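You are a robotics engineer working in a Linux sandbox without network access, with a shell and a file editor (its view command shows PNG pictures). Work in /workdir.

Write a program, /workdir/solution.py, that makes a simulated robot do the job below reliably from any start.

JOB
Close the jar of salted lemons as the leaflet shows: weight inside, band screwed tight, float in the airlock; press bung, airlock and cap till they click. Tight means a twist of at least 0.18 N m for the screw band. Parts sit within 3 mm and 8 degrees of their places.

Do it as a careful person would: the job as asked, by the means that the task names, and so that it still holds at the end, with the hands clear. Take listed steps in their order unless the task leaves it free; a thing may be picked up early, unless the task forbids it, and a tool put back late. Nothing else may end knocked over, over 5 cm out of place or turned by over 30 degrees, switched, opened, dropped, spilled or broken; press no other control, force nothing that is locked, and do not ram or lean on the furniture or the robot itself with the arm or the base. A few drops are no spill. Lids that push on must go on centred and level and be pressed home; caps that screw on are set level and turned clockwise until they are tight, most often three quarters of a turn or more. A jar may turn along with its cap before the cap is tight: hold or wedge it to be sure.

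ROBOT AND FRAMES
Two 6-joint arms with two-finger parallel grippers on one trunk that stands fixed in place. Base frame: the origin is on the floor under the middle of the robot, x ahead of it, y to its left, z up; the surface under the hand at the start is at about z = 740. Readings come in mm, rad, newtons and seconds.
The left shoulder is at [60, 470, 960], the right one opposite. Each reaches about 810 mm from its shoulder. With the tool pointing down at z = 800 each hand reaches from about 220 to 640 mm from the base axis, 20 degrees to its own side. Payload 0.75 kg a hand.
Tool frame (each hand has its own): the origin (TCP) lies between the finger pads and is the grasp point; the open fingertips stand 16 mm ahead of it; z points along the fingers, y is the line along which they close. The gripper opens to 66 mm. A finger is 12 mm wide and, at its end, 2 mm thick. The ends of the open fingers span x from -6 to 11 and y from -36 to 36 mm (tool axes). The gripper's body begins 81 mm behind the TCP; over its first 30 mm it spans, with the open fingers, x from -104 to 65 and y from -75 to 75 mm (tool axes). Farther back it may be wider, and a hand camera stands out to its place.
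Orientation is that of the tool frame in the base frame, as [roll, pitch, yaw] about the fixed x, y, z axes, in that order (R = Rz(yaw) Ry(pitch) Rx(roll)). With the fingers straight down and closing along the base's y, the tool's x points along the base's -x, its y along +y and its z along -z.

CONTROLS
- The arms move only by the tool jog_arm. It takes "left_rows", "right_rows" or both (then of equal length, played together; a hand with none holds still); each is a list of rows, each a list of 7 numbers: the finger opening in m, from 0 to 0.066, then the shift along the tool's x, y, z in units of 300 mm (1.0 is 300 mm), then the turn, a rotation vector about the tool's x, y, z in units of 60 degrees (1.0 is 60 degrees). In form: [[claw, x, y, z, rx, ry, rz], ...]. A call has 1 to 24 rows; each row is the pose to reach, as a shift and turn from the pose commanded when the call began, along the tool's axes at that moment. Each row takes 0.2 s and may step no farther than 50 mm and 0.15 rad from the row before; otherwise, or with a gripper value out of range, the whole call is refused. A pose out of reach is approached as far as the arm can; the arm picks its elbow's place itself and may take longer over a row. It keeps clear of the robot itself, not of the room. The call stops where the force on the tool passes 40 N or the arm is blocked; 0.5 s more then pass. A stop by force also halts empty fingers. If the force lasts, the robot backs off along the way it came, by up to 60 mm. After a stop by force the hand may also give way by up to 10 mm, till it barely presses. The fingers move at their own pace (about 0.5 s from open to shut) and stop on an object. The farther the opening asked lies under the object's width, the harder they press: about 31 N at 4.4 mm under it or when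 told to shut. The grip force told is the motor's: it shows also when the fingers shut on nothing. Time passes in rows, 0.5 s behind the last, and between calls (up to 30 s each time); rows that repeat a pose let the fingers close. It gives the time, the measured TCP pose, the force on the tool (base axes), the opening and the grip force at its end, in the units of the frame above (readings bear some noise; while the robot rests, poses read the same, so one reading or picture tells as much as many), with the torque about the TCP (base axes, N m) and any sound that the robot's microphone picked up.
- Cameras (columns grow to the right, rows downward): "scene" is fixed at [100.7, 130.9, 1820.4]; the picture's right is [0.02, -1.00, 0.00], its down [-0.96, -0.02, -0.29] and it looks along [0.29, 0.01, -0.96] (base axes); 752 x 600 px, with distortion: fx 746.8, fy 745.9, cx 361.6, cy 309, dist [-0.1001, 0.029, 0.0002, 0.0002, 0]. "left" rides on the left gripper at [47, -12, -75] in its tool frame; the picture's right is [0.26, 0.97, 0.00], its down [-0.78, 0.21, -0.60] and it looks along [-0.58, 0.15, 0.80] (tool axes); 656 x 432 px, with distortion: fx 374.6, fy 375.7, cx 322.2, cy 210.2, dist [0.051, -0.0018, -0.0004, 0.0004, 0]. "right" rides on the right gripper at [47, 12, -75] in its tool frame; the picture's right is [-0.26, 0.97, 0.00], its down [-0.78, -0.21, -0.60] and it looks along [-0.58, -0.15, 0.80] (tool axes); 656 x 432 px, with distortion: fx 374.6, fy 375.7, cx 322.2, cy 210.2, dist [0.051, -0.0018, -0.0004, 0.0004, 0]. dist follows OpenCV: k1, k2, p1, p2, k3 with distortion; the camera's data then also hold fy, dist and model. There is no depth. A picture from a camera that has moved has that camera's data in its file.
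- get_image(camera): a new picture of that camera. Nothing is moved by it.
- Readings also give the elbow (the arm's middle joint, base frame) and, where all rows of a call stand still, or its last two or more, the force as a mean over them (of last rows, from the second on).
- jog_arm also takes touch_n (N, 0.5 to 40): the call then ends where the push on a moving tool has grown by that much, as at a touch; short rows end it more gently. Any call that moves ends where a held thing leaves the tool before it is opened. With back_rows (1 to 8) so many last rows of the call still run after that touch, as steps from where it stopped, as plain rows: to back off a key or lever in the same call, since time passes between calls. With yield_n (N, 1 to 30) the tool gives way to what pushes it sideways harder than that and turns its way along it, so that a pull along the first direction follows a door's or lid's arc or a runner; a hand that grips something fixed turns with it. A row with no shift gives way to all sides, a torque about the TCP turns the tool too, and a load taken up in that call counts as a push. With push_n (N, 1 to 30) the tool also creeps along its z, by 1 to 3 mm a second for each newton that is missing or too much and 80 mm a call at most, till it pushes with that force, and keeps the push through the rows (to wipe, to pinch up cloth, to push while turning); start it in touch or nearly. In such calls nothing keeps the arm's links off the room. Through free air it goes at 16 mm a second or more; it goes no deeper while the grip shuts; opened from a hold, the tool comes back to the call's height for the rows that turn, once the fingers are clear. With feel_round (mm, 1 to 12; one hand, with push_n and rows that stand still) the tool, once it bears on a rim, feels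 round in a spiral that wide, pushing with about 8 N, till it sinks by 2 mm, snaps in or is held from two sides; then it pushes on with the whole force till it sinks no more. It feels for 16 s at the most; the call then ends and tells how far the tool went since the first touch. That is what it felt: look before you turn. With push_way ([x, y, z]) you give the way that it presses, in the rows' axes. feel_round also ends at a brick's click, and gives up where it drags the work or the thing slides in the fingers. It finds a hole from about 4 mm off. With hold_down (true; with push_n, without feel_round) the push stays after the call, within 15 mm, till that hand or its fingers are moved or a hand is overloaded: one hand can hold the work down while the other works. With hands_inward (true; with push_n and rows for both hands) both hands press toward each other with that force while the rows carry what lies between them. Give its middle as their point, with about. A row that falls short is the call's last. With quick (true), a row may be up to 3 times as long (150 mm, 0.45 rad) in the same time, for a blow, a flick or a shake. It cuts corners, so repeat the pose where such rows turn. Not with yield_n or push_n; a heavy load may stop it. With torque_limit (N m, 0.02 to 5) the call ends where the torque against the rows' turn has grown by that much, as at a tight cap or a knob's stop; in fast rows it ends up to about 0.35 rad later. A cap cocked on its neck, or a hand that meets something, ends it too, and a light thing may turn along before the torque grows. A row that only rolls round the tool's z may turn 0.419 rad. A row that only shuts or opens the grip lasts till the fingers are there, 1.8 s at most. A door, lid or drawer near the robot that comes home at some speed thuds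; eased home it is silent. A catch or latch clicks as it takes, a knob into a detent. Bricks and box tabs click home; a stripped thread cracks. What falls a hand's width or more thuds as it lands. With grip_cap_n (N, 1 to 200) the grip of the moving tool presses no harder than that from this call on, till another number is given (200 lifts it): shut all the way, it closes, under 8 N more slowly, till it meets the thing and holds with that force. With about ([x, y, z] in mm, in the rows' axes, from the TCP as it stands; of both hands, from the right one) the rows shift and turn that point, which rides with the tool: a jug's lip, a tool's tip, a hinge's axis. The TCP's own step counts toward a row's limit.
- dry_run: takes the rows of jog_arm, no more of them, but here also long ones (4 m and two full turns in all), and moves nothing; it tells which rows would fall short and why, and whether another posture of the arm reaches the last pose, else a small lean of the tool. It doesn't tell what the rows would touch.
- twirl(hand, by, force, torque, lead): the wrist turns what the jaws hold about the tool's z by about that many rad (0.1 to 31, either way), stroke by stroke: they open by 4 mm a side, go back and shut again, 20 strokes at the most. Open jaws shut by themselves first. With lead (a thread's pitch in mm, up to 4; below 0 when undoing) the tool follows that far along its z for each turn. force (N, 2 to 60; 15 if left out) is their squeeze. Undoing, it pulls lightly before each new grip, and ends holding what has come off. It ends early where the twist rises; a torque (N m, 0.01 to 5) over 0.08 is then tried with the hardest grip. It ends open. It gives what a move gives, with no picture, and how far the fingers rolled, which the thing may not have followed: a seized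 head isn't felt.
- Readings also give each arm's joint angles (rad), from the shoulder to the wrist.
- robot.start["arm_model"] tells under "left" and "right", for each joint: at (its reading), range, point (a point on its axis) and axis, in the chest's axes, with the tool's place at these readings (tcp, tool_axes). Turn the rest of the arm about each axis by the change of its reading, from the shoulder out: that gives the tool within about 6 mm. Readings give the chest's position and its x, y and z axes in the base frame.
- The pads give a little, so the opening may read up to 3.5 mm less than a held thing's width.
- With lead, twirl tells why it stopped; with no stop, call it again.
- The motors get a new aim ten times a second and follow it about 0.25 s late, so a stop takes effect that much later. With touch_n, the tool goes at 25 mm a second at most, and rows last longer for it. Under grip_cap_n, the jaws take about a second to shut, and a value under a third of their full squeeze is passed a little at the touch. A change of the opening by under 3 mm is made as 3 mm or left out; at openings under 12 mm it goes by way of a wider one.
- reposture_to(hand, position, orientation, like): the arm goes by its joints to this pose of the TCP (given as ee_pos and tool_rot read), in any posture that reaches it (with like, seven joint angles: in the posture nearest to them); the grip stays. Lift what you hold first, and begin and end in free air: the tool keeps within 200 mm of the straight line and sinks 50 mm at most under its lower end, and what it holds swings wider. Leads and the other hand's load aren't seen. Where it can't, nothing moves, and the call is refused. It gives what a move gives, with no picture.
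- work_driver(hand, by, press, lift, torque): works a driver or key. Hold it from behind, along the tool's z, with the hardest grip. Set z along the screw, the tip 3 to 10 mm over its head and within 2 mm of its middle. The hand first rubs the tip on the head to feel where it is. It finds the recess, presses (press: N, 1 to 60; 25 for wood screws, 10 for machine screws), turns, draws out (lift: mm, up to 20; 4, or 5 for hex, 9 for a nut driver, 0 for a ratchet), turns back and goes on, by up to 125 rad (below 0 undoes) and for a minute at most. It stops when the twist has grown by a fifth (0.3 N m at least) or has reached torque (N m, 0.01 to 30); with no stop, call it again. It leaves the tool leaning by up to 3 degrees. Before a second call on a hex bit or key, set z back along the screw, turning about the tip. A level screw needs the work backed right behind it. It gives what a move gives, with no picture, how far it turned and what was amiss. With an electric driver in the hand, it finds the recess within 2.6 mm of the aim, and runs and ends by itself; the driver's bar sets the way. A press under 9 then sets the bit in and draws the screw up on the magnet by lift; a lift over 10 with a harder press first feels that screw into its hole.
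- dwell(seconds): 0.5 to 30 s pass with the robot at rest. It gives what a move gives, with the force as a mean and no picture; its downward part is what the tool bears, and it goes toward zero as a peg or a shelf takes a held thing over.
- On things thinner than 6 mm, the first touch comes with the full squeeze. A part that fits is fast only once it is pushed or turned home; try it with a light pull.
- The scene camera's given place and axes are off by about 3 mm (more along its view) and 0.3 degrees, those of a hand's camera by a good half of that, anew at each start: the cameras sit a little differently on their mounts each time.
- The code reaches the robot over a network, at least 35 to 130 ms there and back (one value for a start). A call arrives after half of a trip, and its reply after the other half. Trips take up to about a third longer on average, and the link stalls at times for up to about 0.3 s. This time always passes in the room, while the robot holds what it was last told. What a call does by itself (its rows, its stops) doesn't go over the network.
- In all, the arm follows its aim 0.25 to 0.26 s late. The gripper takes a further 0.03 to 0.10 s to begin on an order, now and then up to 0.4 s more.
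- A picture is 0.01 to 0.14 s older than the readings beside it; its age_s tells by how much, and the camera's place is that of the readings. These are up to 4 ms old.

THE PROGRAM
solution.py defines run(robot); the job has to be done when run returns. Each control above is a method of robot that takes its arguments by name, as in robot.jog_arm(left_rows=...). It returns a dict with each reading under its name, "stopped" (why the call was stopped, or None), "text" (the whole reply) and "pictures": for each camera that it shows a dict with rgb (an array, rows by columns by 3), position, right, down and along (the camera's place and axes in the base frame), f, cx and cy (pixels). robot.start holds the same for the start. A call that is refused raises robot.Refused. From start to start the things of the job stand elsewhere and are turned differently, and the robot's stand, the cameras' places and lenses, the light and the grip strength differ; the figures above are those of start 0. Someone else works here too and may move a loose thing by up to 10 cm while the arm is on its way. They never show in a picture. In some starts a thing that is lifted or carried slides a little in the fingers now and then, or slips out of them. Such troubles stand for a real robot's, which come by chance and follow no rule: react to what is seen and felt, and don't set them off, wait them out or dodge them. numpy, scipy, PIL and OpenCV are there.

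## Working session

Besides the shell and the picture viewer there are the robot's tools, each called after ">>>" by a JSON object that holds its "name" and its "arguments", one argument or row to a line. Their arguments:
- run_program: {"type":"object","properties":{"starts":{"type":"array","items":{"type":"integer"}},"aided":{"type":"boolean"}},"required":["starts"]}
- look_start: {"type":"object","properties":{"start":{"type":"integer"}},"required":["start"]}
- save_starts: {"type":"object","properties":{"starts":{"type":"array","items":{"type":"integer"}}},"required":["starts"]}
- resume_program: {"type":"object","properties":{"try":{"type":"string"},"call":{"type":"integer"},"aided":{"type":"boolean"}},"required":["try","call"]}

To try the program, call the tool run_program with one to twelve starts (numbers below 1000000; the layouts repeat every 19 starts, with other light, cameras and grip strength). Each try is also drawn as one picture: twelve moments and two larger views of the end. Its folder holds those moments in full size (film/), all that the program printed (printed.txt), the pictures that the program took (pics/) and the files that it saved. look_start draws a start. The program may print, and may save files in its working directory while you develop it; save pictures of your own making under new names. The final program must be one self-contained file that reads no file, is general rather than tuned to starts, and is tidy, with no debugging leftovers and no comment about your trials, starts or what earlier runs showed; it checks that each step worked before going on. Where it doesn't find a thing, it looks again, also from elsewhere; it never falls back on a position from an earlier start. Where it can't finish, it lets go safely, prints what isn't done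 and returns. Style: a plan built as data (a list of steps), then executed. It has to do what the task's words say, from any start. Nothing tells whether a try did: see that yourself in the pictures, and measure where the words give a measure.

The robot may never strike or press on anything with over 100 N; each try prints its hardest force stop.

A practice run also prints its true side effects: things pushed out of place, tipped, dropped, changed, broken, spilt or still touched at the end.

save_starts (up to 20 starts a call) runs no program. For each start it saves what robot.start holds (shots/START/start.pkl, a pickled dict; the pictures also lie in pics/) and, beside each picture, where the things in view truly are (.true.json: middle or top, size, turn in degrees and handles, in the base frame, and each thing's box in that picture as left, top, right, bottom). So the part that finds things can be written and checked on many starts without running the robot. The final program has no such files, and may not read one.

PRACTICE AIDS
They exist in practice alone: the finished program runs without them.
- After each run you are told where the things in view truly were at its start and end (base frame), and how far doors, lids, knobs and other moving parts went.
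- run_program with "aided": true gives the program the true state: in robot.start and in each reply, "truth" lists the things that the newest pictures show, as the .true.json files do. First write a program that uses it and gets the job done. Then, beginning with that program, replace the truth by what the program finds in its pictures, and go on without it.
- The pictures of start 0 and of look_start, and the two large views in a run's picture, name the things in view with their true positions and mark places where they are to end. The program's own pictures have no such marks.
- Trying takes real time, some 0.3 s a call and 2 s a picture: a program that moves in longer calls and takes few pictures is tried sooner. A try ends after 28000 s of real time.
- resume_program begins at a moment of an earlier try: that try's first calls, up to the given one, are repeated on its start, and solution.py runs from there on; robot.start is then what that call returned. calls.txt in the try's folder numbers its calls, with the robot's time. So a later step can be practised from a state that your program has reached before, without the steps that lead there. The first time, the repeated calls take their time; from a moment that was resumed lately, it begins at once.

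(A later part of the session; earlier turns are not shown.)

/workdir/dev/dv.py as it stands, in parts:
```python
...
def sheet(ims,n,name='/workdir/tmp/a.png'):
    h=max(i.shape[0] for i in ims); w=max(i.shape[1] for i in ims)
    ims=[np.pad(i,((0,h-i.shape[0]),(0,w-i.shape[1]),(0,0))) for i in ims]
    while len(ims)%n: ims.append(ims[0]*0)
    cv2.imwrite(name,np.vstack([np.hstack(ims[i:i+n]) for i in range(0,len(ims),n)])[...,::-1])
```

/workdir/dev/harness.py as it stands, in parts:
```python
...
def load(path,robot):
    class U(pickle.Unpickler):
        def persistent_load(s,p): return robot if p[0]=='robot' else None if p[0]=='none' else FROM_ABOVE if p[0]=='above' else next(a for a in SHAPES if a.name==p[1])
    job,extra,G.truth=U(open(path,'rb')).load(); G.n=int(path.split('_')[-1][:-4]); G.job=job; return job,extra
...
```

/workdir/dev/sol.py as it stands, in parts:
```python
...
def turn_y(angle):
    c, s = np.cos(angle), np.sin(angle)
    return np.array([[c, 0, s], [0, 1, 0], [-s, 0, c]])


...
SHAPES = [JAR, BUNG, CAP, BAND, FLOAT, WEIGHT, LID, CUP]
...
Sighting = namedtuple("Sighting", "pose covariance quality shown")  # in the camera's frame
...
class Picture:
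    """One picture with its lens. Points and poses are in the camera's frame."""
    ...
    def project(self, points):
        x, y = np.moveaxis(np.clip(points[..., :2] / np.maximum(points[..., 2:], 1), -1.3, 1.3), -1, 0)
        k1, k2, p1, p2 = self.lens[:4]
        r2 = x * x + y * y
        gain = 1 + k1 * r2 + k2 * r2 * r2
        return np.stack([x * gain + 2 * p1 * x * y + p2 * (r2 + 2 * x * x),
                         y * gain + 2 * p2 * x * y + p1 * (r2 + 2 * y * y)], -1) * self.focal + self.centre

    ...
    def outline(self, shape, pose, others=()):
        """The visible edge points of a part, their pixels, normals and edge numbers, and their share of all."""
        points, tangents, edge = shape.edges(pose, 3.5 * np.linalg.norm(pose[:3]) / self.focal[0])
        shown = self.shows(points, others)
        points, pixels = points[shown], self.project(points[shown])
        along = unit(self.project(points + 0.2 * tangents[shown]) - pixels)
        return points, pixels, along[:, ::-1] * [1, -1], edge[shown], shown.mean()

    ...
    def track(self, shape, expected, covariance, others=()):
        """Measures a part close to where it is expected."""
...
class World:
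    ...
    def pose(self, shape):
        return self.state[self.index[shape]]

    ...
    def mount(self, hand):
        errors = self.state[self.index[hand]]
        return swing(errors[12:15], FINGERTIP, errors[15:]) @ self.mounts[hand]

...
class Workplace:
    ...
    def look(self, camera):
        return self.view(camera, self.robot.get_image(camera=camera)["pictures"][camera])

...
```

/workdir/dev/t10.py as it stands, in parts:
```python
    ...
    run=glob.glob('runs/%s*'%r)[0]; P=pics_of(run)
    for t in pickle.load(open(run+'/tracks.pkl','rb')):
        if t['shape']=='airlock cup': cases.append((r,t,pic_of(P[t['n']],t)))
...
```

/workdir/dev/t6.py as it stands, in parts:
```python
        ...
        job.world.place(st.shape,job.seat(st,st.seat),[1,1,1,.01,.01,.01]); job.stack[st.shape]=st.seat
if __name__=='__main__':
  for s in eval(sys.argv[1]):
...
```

```bash
cd /workdir && cat > dev/t9.py <<'E'
"""big overlay of tracks: run n..."""
from dv import *
import re,glob,json
from PIL import Image
def pics_of(run):
    calls=[l.split() for l in open(run+'/calls.txt') if l[0].isdigit()]
    files=sorted(glob.glob(run+'/pics/*.png'),key=lambda f:int(f.split('/')[-1].split('_')[0]))
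    ns=[int(c[0]) for c in calls if c[3]=='get_image']
    return dict(zip(ns[::-1],files[::-1]))
def pic_of(f,t=dict(mount=None,opening=None)):
    d={k:np.array(v) if isinstance(v,list) else v for k,v in json.load(open(f[:-4]+'.json')).items()}; d['rgb']=np.array(Image.open(f))
    return Picture(d,t['mount'],t['opening'])
SH={s.name:s for s in SHAPES}
def shape_of(t):
    sh=copy(SH[t['shape']]); sh.squash=t.get('squash',np.eye(3)); return sh
def run_of(a):
    a,b=a.split(':') if ':' in a else (a,'*'); return glob.glob('/workdir/runs/%s_start%s'%(a,b))[0]
if __name__=='__main__':
  out=[]; S=440
  for arg in sys.argv[1:]:
    if arg[0]=='r': run=run_of(arg[1:]); P=pics_of(run); T=pickle.load(open(run+'/tracks.pkl','rb')); continue
    if arg[0]=='p':
        im=np.array(Image.open(P[int(arg[1:])])); out.append(cv2.resize(im,(S,int(S*im.shape[0]/im.shape[1])),interpolation=cv2.INTER_AREA)); continue
    for t in T:
      if arg in (str(t['n']),'%d%s'%(t['n'],t['shape'][-3:])):
        pic=pic_of(P[t['n']],t); sh=shape_of(t); oth=[(SH[a],b) for a,b in t['others']]
        r=pic.track(sh,t['exp'],t['cov'],oth) if not t['r'] else Sighting(*t['r']); pose=r.pose if r else t['exp']
        u=pic.project(pose[:3]); rr=(sh.size*1.15+4)*pic.focal[0]/pose[2]; k=S/2/rr
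        im=cv2.warpAffine(pic.rgb,np.array([[k,0,S/2-k*u[0]],[0,k,S/2-k*u[1]]]),(S,S),flags=cv2.INTER_CUBIC)
        for ps,c in ((t['exp'],(0,255,0)),(pose,(255,0,255))):
          for p in pic.outline(sh,ps,oth)[1]: cv2.circle(im,tuple(np.round(((p-u)*k+S/2)*16).astype(int)),14,c,-1,cv2.LINE_AA,4)
        cv2.putText(im,'#%d %s %s'%(t['n'],sh.name,r and '%.2f'%r.quality),(2,16),0,.6,(255,255,0),2); out.append(im)
  sheet(out,min(len(out),3 if len(out) in(3,5,6,9) else 4),'/workdir/tmp/v.png')
E
python dev/t9.py r027 70jar 97jar p73 141and p157 p97
```

```text
(no output)
```

View /workdir/tmp/v.png

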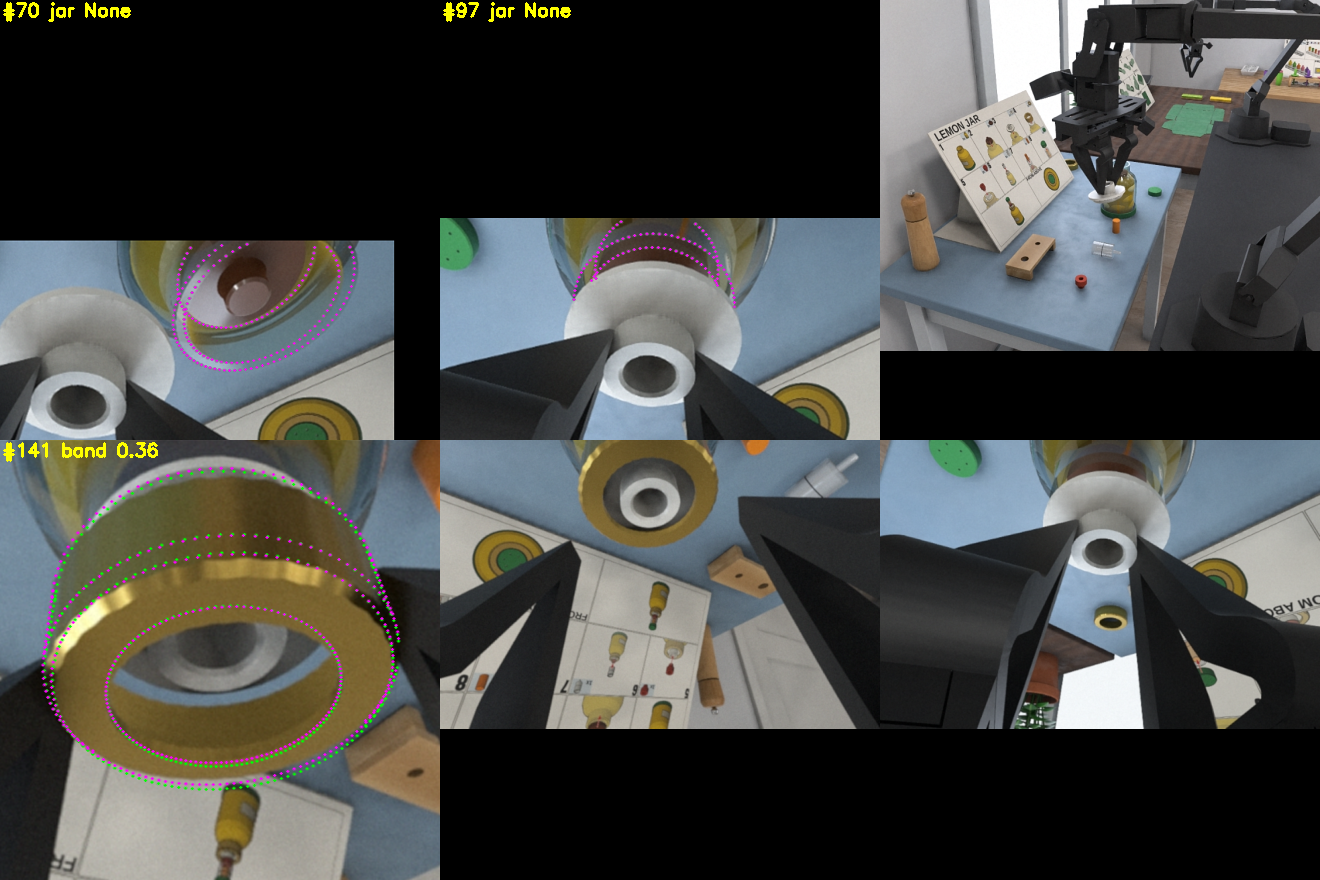

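```bash
cd /workdir && grep -E "^#(4[0-9]|9[4-9]|10[0-9]|12[7-9]|1[345][0-9]|25[2-9]|26[0-9]|27[89]|28[0-9]|29[0-5]) " runs/027_start22/trace.txt | grep -v "see" | cut -c1-190; cat > dev/t13.py <<'E'
from t9 import *
run=run_of('027'); P=pics_of(run); T=pickle.load(open(run+'/tracks.pkl','rb'))
for t in T:
    if t['n'] in (141,146) and t['shape']=='band':
        pic=pic_of(P[t['n']],t); sh=shape_of(t); R=pic.mount[:3,:3]
        for e,c in t['exps']:
            r=pic.track(sh,e,c); print(t['n'],'%.2f'%r.quality,R@(r.pose-e)[:3],np.degrees(R@(r.pose-e)[3:]))
        for a in np.arange(-.4,.41,.1):
            g=np.r_[e[:3],R.T@turn_y(a)@R@e[3:]]; c2=c.copy(); c2[3:,3:]*=.2
            r=pic.track(sh,g,c2); print('   %.1f %.2f'%(a,r.quality),R@(r.pose-e)[:3],np.degrees(R@(r.pose-e)[3:]))
E
python dev/t13.py | head -11
```

```text
#40     move z152.4 off [ 0.1  1.4 -0.1] F [-4.3  4.2  2.8]
#42     move z146.8 off [0.4 0.8 0.9] F [ 2.7 -3.1  4.8]
#43     move z146.8 off [ 0.3  0.7 -0.3] F [-8.6 12.2 -0.2]
#44     move z146.8 off [ 0.4  0.5 -0.2] F [-7.6 11.7 -0.2]
#45     move z139.8 off [-0.7  1.5 -4.8] F [-3.4  5.8  3. ]
#46     move z124.3 off [-0.1 -1.6 -0.7] F [ 3.5 -4.   4.3]
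#47     move z123.6 off [ 0.2  0.3 -0.3] F [ 0.3 -2.7  3.1]
#49     move z153.0 off [-0.2  0.4 -0.6] F [ 1.5 -2.5 -7.6]
#95     move z164.6 off [0.8 0.3 1.3] F [ 12.2 -18.6  -1.1]
#96     move z152.6 off [-0.1  0.9  1.4] F [ 0.3 -1.2  4. ]
#98     move z147.0 off [-0.5  1.8  0.6] F [ 1.1 -1.3  5.3]
#99     move z147.0 off [-0.8  1.3 -3.3] F [-8.9 14.6  0.1]
#100     move z147.0 off [-1.9 -1.7  1.8] F [ 1.  -1.3 -8.8]
#101     move z147.0 off [-0.3 -1.3  1.5] F [  7.4 -11.8  -3.8]
#102     move z147.0 off [-0.9  1.6 -2.1] F [ 3.3 -6.2  3.6]
#103     move z147.0 off [-1.5  1.4 -1.6] F [-8.  13.3 -2.1]
#104     move z140.0 off [-0.2  1.   0.5] F [-4.1  5.5  4. ]
#105     move z138.7 off [0.8 0.4 1.8] F [-8.8 12.3  3.8]
#106     move z140.4 off [ 0.3 -0.3 -0.1] F [-11.3  14.6   2.6]
#108     move z170.4 off [ 0.   1.8 -1.6] F [-0.5 -1.3 -7.1]
#127   travel right gap 19 [1.1 0.3 1.6 0.  1.  0.2]
#129     move z159.3 off [-0.2  1.1  1.5] F [ -9.  -12.4  -2.1]
#130     move z147.3 off [-0.5 -0.5 -0.8] F [1.4 2.7 3.6]
#132     move z141.8 off [ 0.2 -0.1 -0.6] F [0.7 1.4 4.5]
#133     move z134.8 off [-0.  -0.   2.6] F [-2.6 -4.7  6.2]
#134     move z147.3 off [ 0.4  0.6 -1.2] F [ 2.2  2.8 -8.6]
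#136     move z141.8 off [ 0.7  2.  -1.2] F [-4.6 -7.   3.9]
#137     move z141.8 off [-0.2  0.7 -1.4] F [ 8.8 14.2 -1.1]
#138     move z141.8 off [ 0.6  0.3 -1.2] F [11.5 16.1 -3.4]
#139     move z134.8 off [1.5 1.4 3.5] F [ 3.7  5.2 10.4]
#140     move z147.3 off [ 0.7  0.3 -2.2] F [ 3.1  4.5 -8.2]
#142     move z141.9 off [-0.3  1.  -0. ] F [11.3 16.7 -1.2]
#143     move z141.9 off [0.1 0.6 0.8] F [10.9 15.9 -2.3]
#144     move z134.9 off [0.6 1.1 5. ] F [-2.7 -2.8  7.6]
#145     move z147.4 off [-0.1  0.1 -1.4] F [ 2.5  3.8 -7.5]
#147     move z141.9 off [-0.8 -1.  -1.8] F [11.6 16.1 -2.4]
#148     move z141.9 off [-0.9 -0.3 -0.7] F [ -8.4 -12.3  -1.5]
#149     move z141.9 off [0.2 1.6 1.7] F [ -8.7 -12.2  -1.7]
#150     move z141.9 off [-0.1  0.6  0.6] F [10.  13.1 -2. ]
#151     move z134.9 off [ 0.1 -0.6  0.1] F [0.2 3.  4.9]
#152     move z131.9 off [-0.3  0.6  1.1] F [0.3 0.9 6. ]
#153     move z132.9 off [ 0.1 -0.  -0.1] F [-3.6 -4.4  3.2]
#155     move z162.2 off [ 1.   1.4 -0.4] F [ 1.   2.  -7.5]
#156   travel right gap 37 [1.  0.5 1.3 0.  1.  0.1]
#157 SEAT band height 128.1 aside 0.9 tilt 0.2 [368.0, 1.0, 878.0]
#157   est-truth bung[ 2.8 -0.1 -0.3] cap[ 4.9 -1.6  0.4] loat[ 3.9 -0.4 -0. ]  cup[ 3.1 -0.3 -0.5] jar[ 3.4 -1.5  0.1] ight[ 3.4 -0.5 -0.2] lid[ 3.2 -1.7  0. ] band[ 3.5 -1.4 -0.2]
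#157 STEP screw band
#157  take band right c0.6 w58 lean 8 head 170 open 66 q[ 0.9  0.9  0.7  0.2  1.6 -2. ]
#159   travel right gap 25 [ 0.9  0.9  0.5  0.2  1.8 -2. ]
#252     move z182.3 off [ 0.1 -0.4  2.1] F [ 14.9 -24.6   2.6]
#253     move z170.3 off [-0.2  0.9 -1.5] F [-8.2 13.1 -1.6]
#255     move z163.6 off [ 0.4  0.3 -0.6] F [ 15.9 -22.1   1.5]
#256     move z156.6 off [0.2 0.5 2.8] F [ 13.9 -22.5   0.6]
#257     move z169.1 off [ 1.  -0.1  1.7] F [ 1.3 -1.1 -7.6]
#259     move z163.7 off [ 1.7 -0.7  5. ] F [ 15.1 -22.8   1.4]
#260     move z163.7 off [-1.3 -0.1  3.1] F [ 1.1 -2.   5.2]
#261     move z163.7 off [-0.4 -0.7 -1.7] F [ 0.9 -2.6  4.7]
#262     move z163.7 off [ 0.8 -0.7  0.4] F [ 0.6 -1.1 -7.4]
#263     move z163.7 off [ 1.3 -0.1  1.6] F [ 12.1 -19.    0.4]
#264     move z163.7 off [ 1.5 -0.3  1.5] F [ 14.6 -21.1   1.1]
#265     move z156.7 off [ 0.2 -0.3  1.4] F [ 2.9 -4.9  5.7]
#266     move z153.7 off [ 0.8 -0.5 -0.9] F [  8.  -12.7   9.6]
#267     press 8 dz 0.1 F [-6.1  8.5  3.1]
#268     press 12 dz -0.2 F [ 3.3 -5.5 11. ]
#269     move z152.7 off [ 0.  -0.   0.1] F [-6.6 12.1  3.8]
#279     move z175.5 off [1.6 1.8 3. ] F [-11.1 -14.3  -1.4]
#280     move z164.5 off [-1.1  0.  -0.8] F [13.7 18.6  1.3]
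#281     move z164.5 off [1.7 2.  3.6] F [ 0.4  0.6 -6. ]
#282     move z164.5 off [1.6 0.9 1.9] F [12.3 16.9  0.5]
#283     move z164.5 off [-0.9 -1.  -1.9] F [-7.3 -8.5 -0.5]
#284     move z164.5 off [1.4 2.1 3.8] F [-0.1 -1.2 -5.4]
#285     move z164.5 off [ 0.5  0.2 -0.7] F [14.8 20.3  0.4]
#286     move z159.5 off [-0.1  0.5  2. ] F [ 8.6 10.  -1.8]
#287     press 10 dz -0.9 F [1.2 2.  8.4]
#288     press 14 dz -0.2 F [-5.8 -8.1  7.5]
#289     press 18 dz -0.2 F [ 7.6 10.2 19.9]
#290 EVENT jog_arm  ['heard: snap']
#290     press 22 dz -0.9 F [ 8.7 12.7 22.2]
#291     move z184.3 off [1.2 0.2 0.6] F [ 5.9  8.7 -5. ]
#293   travel right gap 33 [ 0.9  0.7  0.9  0.1  1.4 -0.1]
#294 SEAT bung height 138.7 aside 0.4 tilt 1.5 [369.0, -4.0, 890.0]
#294   est-truth cap[ 5.4 -1.3  0.5] loat[ 4.2 -0.3 -0. ]  cup[ 3.3 -0.3 -0.5] jar[ 2.8 -0.4  0.1] ight[ 1.8  0.6 -0.2] lid[ 3.6 -0.6 -0.1] band[ 2.9 -0.4 -0.5] bung[ 3.6 -0.6 -0.4]
#294 STEP place airlock cup
#294  take airlock cup left c0.3 w32 lean -70 head 200 open 48 q[ 0.7  0.8  1.5  0.   1.4 -2.3]
#295   travel right gap 34 [ 0.1 -0.5  2.1  0.1  1.6 -0.2]
141 0.36 [ 0.61  0.02 -0.13] [-1.87  0.07  0.59]
141 0.36 [ 0.62  0.02 -0.14] [-1.93  0.09  0.61]
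   -0.4 0.42 [ 1.65 -0.33  8.22] [25.4   0.85 -1.59]
   -0.3 0.38 [ 1.15 -0.68  7.97] [20.    1.27 -2.2 ]
   -0.2 0.29 [1.44 0.06 1.45] [12.23 -0.14 -2.2 ]
   -0.1 0.30 [ 1.49 -0.05  0.57] [ 5.65  0.19 -1.36]
   -0.0 0.36 [ 0.61  0.02 -0.14] [-1.9   0.1   0.59]
   0.1 0.55 [ 0.05  0.02 -0.4 ] [-6.6  -0.41  2.4 ]
   0.2 0.27 [-1.06 -0.08 -0.25] [-9.35 -0.14  3.67]
   0.3 0.22 [-4.74 -0.47  2.51] [-15.01  -0.44   6.91]
   0.4 0.21 [ 4.65 -1.9   9.78] [-20.97   0.31  11.36]
```

```bash
cd /workdir && wc -l dev/src/*.py && cat dev/src/00_head.py dev/src/10_geom.py dev/src/20_arm.py dev/src/30_parts.py
```

```text
   23 dev/src/00_head.py
   78 dev/src/10_geom.py
   73 dev/src/20_arm.py
  129 dev/src/30_parts.py
  232 dev/src/40_vision.py
  140 dev/src/50_world.py
   53 dev/src/55_stock.py
   81 dev/src/60_room.py
  161 dev/src/70_motion.py
   53 dev/src/75_grasp.py
  202 dev/src/80_work.py
  149 dev/src/83_hands.py
  309 dev/src/85_job.py
 1683 total
"""Closes the jar of salted lemons: weight, lid, screw band, bung, airlock cup, float and cap.

The parts are found by colour and measured by fitting their outlines in the pictures. The same
measurements calibrate the arms. Lengths are in mm, angles in rad and forces in N.
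"""
from collections import Counter, namedtuple
from copy import copy
from itertools import product

import cv2
import numpy as np
from scipy import ndimage
from scipy.spatial.transform import Rotation

TABLE = 740.0
UP = np.array([0.0, 0.0, 1.0])
SIDE = {"left": 1.0, "right": -1.0}


class Setback(Exception):
    """A step went wrong in a way that another attempt may put right."""


# ---------------------------------------------------------------- geometry

def turn(vector):
    return cv2.Rodrigues(np.asarray(vector, float))[0]


def turn_vector(matrix):
    return Rotation.from_matrix(matrix).as_rotvec()


def turn_y(angle):
    c, s = np.cos(angle), np.sin(angle)
    return np.array([[c, 0, s], [0, 1, 0], [-s, 0, c]])


def turn_z(angle):
    c, s = np.cos(angle), np.sin(angle)
    return np.array([[c, -s, 0], [s, c, 0], [0, 0, 1]])


def frame(axes=np.eye(3), origin=(0, 0, 0)):
    result = np.eye(4)
    result[:3, :3], result[:3, 3] = axes, origin
    return result


def inverse(f):
    return frame(f[:3, :3].T, -f[:3, :3].T @ f[:3, 3])


def swing(vector, pivot, shift=0.0):
    """The motion that turns by a rotation vector about a pivot and then shifts."""
    axes = turn(vector)
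    return frame(axes, pivot - axes @ pivot + shift)


def raised(f, height):
    return frame(origin=height * UP) @ f


def carry(f, points):
    return points @ f[:3, :3].T + f[:3, 3]


def carry_pose(f, pose):
    """A round part's pose is six numbers: its middle and its axis."""
    return np.r_[carry(f, pose[:3]), f[:3, :3] @ pose[3:]]


def unit(vector):
    return vector / (np.linalg.norm(vector, axis=-1, keepdims=True) + 1e-12)


def wrap(angle):
    return (angle + np.pi) % (2 * np.pi) - np.pi


def ramp(value):
    return np.clip(value, 0, 1)


def passes(eye, rays, solid):
    """Which rays from the eye miss a convex solid, given as rows (a, b, c, d) with a x + b y + c z <= d."""
    rate = rays @ solid[:, :3].T + 1e-9
    cut = (solid[:, 3] - solid[:, :3] @ eye) / rate
    return np.where(rate < 0, cut, 0).max(-1) >= np.where(rate > 0, cut, 1).min(-1)


def spread(position, tilt):
    """Covariance of a pose with these standard deviations."""
    return np.diag([position ** 2] * 3 + [tilt ** 2] * 3).astype(float)


def tool_axes(heading, lean):
    """Fingers down and leaning towards the heading; a positive lean has the camera underneath."""
    return turn_z(heading) @ turn_y(np.pi - lean)


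# ---------------------------------------------------------------- the arms

UPPER_ARM, ELBOW_BEND, FOREARM, HAND = np.hypot(60, 300), np.arctan2(60, 300), 300.0, 199.7
JOINT_LOW = np.array([-3.054, -1.815, 0.035, -3.054, -1.833, -3.054])
JOINT_HIGH = np.array([3.054, 1.222, 3.107, 3.054, 2.199, 3.054])
STIFFNESS = np.array([70.0, 265.0, 227.0, 58.0, 75.0, 20.0])  # N m per rad
FINGERTIP = np.array([3.0, 0.0, 16.0])
OPEN = 66.0


def shoulder(hand):
    return np.array([60.0, 470.0 * SIDE[hand], 960.0])


def chain(hand, q):
    """The tool frame, the joints' axes and a point on each axis."""
    sign = -SIDE[hand]
    base = turn_z(sign * q[0])
    root = shoulder(hand)
    elbow = root + base @ turn_y(q[1] + ELBOW_BEND)[:, 2] * UPPER_ARM
    fore = base @ turn_y(q[1] + q[2])
    wrist = elbow + fore[:, 2] * FOREARM
    rolled = fore @ turn_z(sign * q[3])
    tool = rolled @ turn_y(q[4]) @ turn_z(sign * q[5])
    axes = np.array([sign * UP, base[:, 1], base[:, 1], sign * fore[:, 2], rolled[:, 1], sign * tool[:, 2]])
    return frame(tool, wrist + tool[:, 2] * HAND), axes, np.array([root, root, elbow, wrist, wrist, wrist])


def jacobian(hand, q):
    tool, axes, points = chain(hand, q)
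    return np.vstack([np.cross(axes, tool[:3, 3] - points).T, axes.T])


def postures(hand, tool):
    """The joint angles, for both ways of bending the wrist, that put the tool there."""
    sign = -SIDE[hand]
    wrist = tool[:3, 3] - HAND * tool[:3, 2] - shoulder(hand)
    cosine = (wrist @ wrist - UPPER_ARM ** 2 - FOREARM ** 2) / (2 * UPPER_ARM * FOREARM)
    if abs(cosine) > 1:
        return []
    heading, bend = np.arctan2(wrist[1], wrist[0]), np.arccos(cosine)
    rise = (np.arctan2(np.hypot(wrist[0], wrist[1]), wrist[2])
            - np.arctan2(FOREARM * np.sin(bend), UPPER_ARM + FOREARM * cosine))
    m = (turn_z(heading) @ turn_y(rise + bend)).T @ tool[:3, :3]
    arm = [sign * heading, rise - ELBOW_BEND, bend + ELBOW_BEND]
    a, b, c = np.arctan2(m[1, 2], m[0, 2]), np.arccos(np.clip(m[2, 2], -1, 1)), np.arctan2(m[2, 1], -m[2, 0])
    return [np.array(arm + [sign * a, b, sign * c]),
            np.array(arm + [wrap(sign * a + np.pi), -b, wrap(sign * c + np.pi)])]


def read_joints(reply, hand):
    """The joint angles, refined by the finer reading of the tool's pose."""
    q = np.delete(reply[hand + "_joint angles"], 2)
    tool = chain(hand, q)[0]
    axes = Rotation.from_euler("xyz", reply[hand + "_tool_rot"]).as_matrix()
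    weight = 1 / np.array([0.2] * 3 + [0.0012] * 3)
    miss = np.r_[reply[hand + "_ee_pos"] - tool[:3, 3], turn_vector(axes @ tool[:3, :3].T)] * weight
    j = jacobian(hand, q) * weight[:, None]
    return q + np.linalg.solve(j.T @ j + np.eye(6) / 0.0006 ** 2, j.T @ miss)


def joint_lag(hand, q):
    """How far the commands lead the joints: the mean, from gravity, and the half-width, from friction."""
    tool, axes, points = chain(hand, q)
    masses = [(1, 0.8, (points[1] + points[2]) / 2), (2, 1.0, 0.55 * points[2] + 0.45 * points[3]),
              (5, 1.0, carry(tool, np.array([-15.0, 0.0, -120.0])))]
    load = np.array([9.81e-3 * sum(kg * axes[j] @ np.cross(UP, at - points[j]) for last, kg, at in masses if last >= j)
                     for j in range(6)])
    mean = -load * [0, 2.4, 1.8, 11, 6.3, 0]
    half = np.array([2.5, 4.2 + 1.15 * abs(load[1]), 7.8, 2.5, 3.2, 2.5])
    return mean / 1000, half / 1000


# ---------------------------------------------------------------- the parts

class Shape:
    """A round part, given in (radius, height) from its foot.

    The profile is its cross-section. Rings, walls and dark lines show as edges in a picture, and
    the painted stretch of the surface has its colour. The bulk is the room it takes up, as
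    cylinders (radius, from, to). It can rest on the table at these tilts (degrees), the usual one first.
    """

    def __init__(self, name, colour, profile, rings, walls, painted, rests=(0, 90, 180),
                 lines=(), bulk=None, clear=False):
        self.name, self.colour, self.rests, self.clear = name, colour, np.radians(rests), clear
        self.radius, self.height = np.max([*profile, *rings], axis=0)
        self.bulk = bulk or [(self.radius, 0, self.height)]
        middle = np.array([0, self.height / 2])
        self.profile = np.array(profile) - middle
        self.rings = np.array([*lines, *rings]) - middle
        self.lines, self.squash = len(lines), np.eye(3)
        self.walls = np.reshape(walls, (-1, 2, 2)) - middle
        self.size = np.hypot(self.radius, self.height / 2)
        section = np.zeros((int(self.height * 4) + 9, int(self.radius * 4) + 9), np.uint8)
        corners = [(r + 1 if r else -1, z + 1) for r, z in profile]
        cv2.fillPoly(section, [np.round(np.multiply(corners, 64)).astype(np.int32)], 1, shift=4)
        self.core = cv2.erode(section, np.ones((3, 3), np.uint8)).astype(bool)
        r, z = np.linspace(*(np.array(painted) - middle), 8).T
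        angle = np.arange(96) * 2.4
        self.paint = np.c_[np.tile(r, 12) * np.cos(angle), np.tile(r, 12) * np.sin(angle), np.tile(z, 12)]

    @staticmethod
    def facing(pose):
        """The part's frame, with its x axis towards the origin (the camera)."""
        side = unit(np.cross(pose[:3], pose[3:]) + 1e-9)
        return frame(np.c_[np.cross(side, pose[3:]), side, pose[3:]], pose[:3])

    def hides(self, pose, points):
        """Which points, in the camera's frame, lie behind the part."""
        rays, length = unit(points), np.linalg.norm(points, axis=1)
        nearest = rays @ pose[:3]
        hidden = (pose[:3] @ pose[:3] - nearest ** 2 < self.size ** 2) & (length > nearest - self.size)
        far = np.minimum(length - 0.8, nearest + self.size)[hidden, None]
        depth = far + np.minimum(nearest[hidden, None] - self.size - far, 0) * np.linspace(0, 1, 40) ** 1.5
        x, y, z = np.moveaxis(carry(inverse(self.facing(pose)), depth[..., None] * rays[hidden, None]), -1, 0)
        row = np.clip((z + self.height / 2 + 1) * 4 + 0.5, 0, self.core.shape[0] - 1).astype(int)
        column = np.clip((np.hypot(x, y) + 1) * 4 + 0.5, 0, self.core.shape[1] - 1).astype(int)
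        hidden[hidden] = self.core[row, column].any(axis=1)
        return hidden

    def edges(self, pose, spacing):
        """Points and tangents of the edges that face the camera, and the number of the edge of each."""
        own = self.facing(pose)
        eye = inverse(own)[:3, 3]
        rows = []
        for n, (r, z) in enumerate(self.rings):
            a = np.linspace(0, 2 * np.pi, int(np.clip(2 * np.pi * r / spacing, 12, 120)), endpoint=False)
            rows.append(np.c_[r * np.cos(a), r * np.sin(a), z + 0 * a, -np.sin(a), np.cos(a), 0 * a, n + 0 * a])
        for n, ((r0, z0), (r1, z1)) in enumerate(self.walls, len(self.rings)):
            slope = (r1 - r0) / (z1 - z0)
            cosine = (r0 + slope * (eye[2] - z0)) / max(eye[0], 1e-6)
            if abs(cosine) < 1:
                count = int(np.clip((z1 - z0) * unit(eye)[0] / spacing, 1, 40))
                z = z0 + (z1 - z0) * (np.arange(count) + 0.5) / count
                r = r0 + slope * (z - z0)
                for sine in np.sqrt(1 - cosine ** 2) * np.array([1, -1]):
                    along = np.tile([slope * cosine, slope * sine, 1, n], (count, 1))
                    rows.append(np.c_[r * cosine, r * sine, z, along])
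        rows = np.vstack(rows)
        points = carry(own, rows[:, :3])
        shown = ~self.hides(pose, points) | (self.clear & (rows[:, 6] >= len(self.rings)))
        return (pose[:3] + (points[shown] - pose[:3]) @ self.squash, rows[shown, 3:6] @ own[:3, :3].T @ self.squash,
                rows[shown, 6].astype(int))

    def squashed(self, direction, share):
        """The same part, squeezed to a share of its width in one direction."""
        other = copy(self)
        other.squash = np.eye(3) - (1 - share) * np.outer(direction, direction)
        return other

    def depth(self, tilt):
        """How far the part reaches under its middle when it's tilted this much."""
        return (self.profile @ [np.sin(tilt), -np.cos(tilt)]).max()

    def resting(self, x, y, tilt=0.0, heading=0.0):
        return np.r_[x, y, TABLE + self.depth(tilt), (turn_z(heading) @ turn_y(tilt))[:, 2]]

    def point(self, pose, height):
        """The point on the axis at this height over the foot."""
        return pose[:3] + pose[3:] * (height - self.height / 2)


JAR = Shape("jar", "yellow",
            [(0, 0), (46.8, 0), (46.8, 13.5), (45, 14.5), (44, 14.5), (44, 85), (21, 108), (0, 108)],
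            rings=[(46.8, 0), (46.8, 13.5), (45, 14.5), (22.1, 111.6), (22.1, 133.8), (25.7, 133.8)],
            walls=[[(46.8, 0), (46.8, 13.5)]], painted=[(30, 40), (15, 105)], rests=[0],
            bulk=[(47, 0, 98), (36, 98, 109), (27, 109, 134)])
WEIGHT = Shape("weight", "brown",
               [(0, 0), (19, 0), (20, 1), (20, 7), (8.1, 9), (6.9, 19.6), (5.9, 20.6), (0, 20.6)],
               rings=[(20, 7), (6.9, 19.6), (5.9, 20.6), (8.1, 9)], walls=[[(20, 1), (20, 7)]],
               painted=[(18, 7), (2, 11)], rests=[0, 136, 180])
LID = Shape("lid", "white",
            [(7.2, 0), (21, 0), (21, 5.6), (25.75, 5.6), (25.75, 7.8), (12.5, 8), (12.5, 19.2), (7.2, 19.2)],
            rings=[(25.75, 5.6), (25.75, 7.8), (12.5, 19.1), (7.2, 18.2)], walls=[[(12.5, 8), (12.5, 19)]],
            painted=[(19, 8), (11, 18)], rests=[0, 139, 180])
BAND = Shape("band", "gold",
             [(26.5, 0), (29.25, 0), (29.25, 15.7), (27.8, 17.5), (19.5, 17.5), (19.5, 16.5), (26.5, 16.5)],
             rings=[(29.25, 0), (29.2, 15.7), (27.8, 17.5), (19.5, 17.5)], walls=[[(29.25, 0), (29.25, 15.7)]],
             painted=[(28, 6), (22, 17)])
BUNG = Shape("bung", "red",
             [(4.1, 0), (6.5, 0), (7.1, 3), (7.1, 8.6), (11.5, 8.6), (11.5, 19.5), (4.1, 19.5)],
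             rings=[(6.5, 0), (11.5, 8.6), (11.46, 19.5), (4.1, 18.5)],
             walls=[[(11.46, 8.6), (11.46, 19.5)], [(7.1, 3), (7.1, 8.6)]], painted=[(10, 10), (8, 19)])
CUP = Shape("airlock cup", "white",
            [(0, 0), (2.5, 0), (3.9, 3), (3.9, 15.3), (15, 15.3), (16, 17.3), (16, 61.8), (13.5, 61.8),
             (13.5, 17.5), (0, 17.5)],
            rings=[(2.5, 0), (15, 15.4), (15.8, 61.8), (13.5, 61.8)], lines=[(16.1, 39)],
            walls=[[(16, 17.3), (16, 61.3)], [(13.5, 18), (13.5, 61)], [(3.9, 3), (3.9, 15.3)]],
            painted=[(11, 20), (11, 58)], rests=[90, 180], bulk=[(4, 0, 15), (16, 15, 62)], clear=True)
FLOAT = Shape("float", "orange", [(0, 0), (8.93, 0), (8.93, 30.9), (8, 32), (0, 32)],
              rings=[(8.93, 0), (8.93, 30.9)], walls=[[(8.93, 0), (8.93, 30.9)]], painted=[(7, 3), (6, 30)])
CAP = Shape("cap", "green", [(0, 0), (19.35, 0), (19.35, 12), (18.3, 13), (0, 13)],
            rings=[(19.35, 0), (19.3, 12.2)], walls=[[(19.35, 0), (19.35, 12)]], painted=[(18, 4), (4, 13)])
SHAPES = [JAR, BUNG, CAP, BAND, FLOAT, WEIGHT, LID, CUP]

# Hue and its spread in degrees, then the least and the most saturation.
COLOURS = {"red": (5, 9, 0.5, 2), "orange": (27, 8, 0.62, 2), "brown": (12, 15, 0.22, 0.68),
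           "gold": (45, 11, 0.25, 2), "yellow": (52, 11, 0.35, 2), "green": (130, 28, 0.2, 2),
           "wood": (32, 9, 0.25, 0.7), "table": (210, 25, 0.11, 2)}
```

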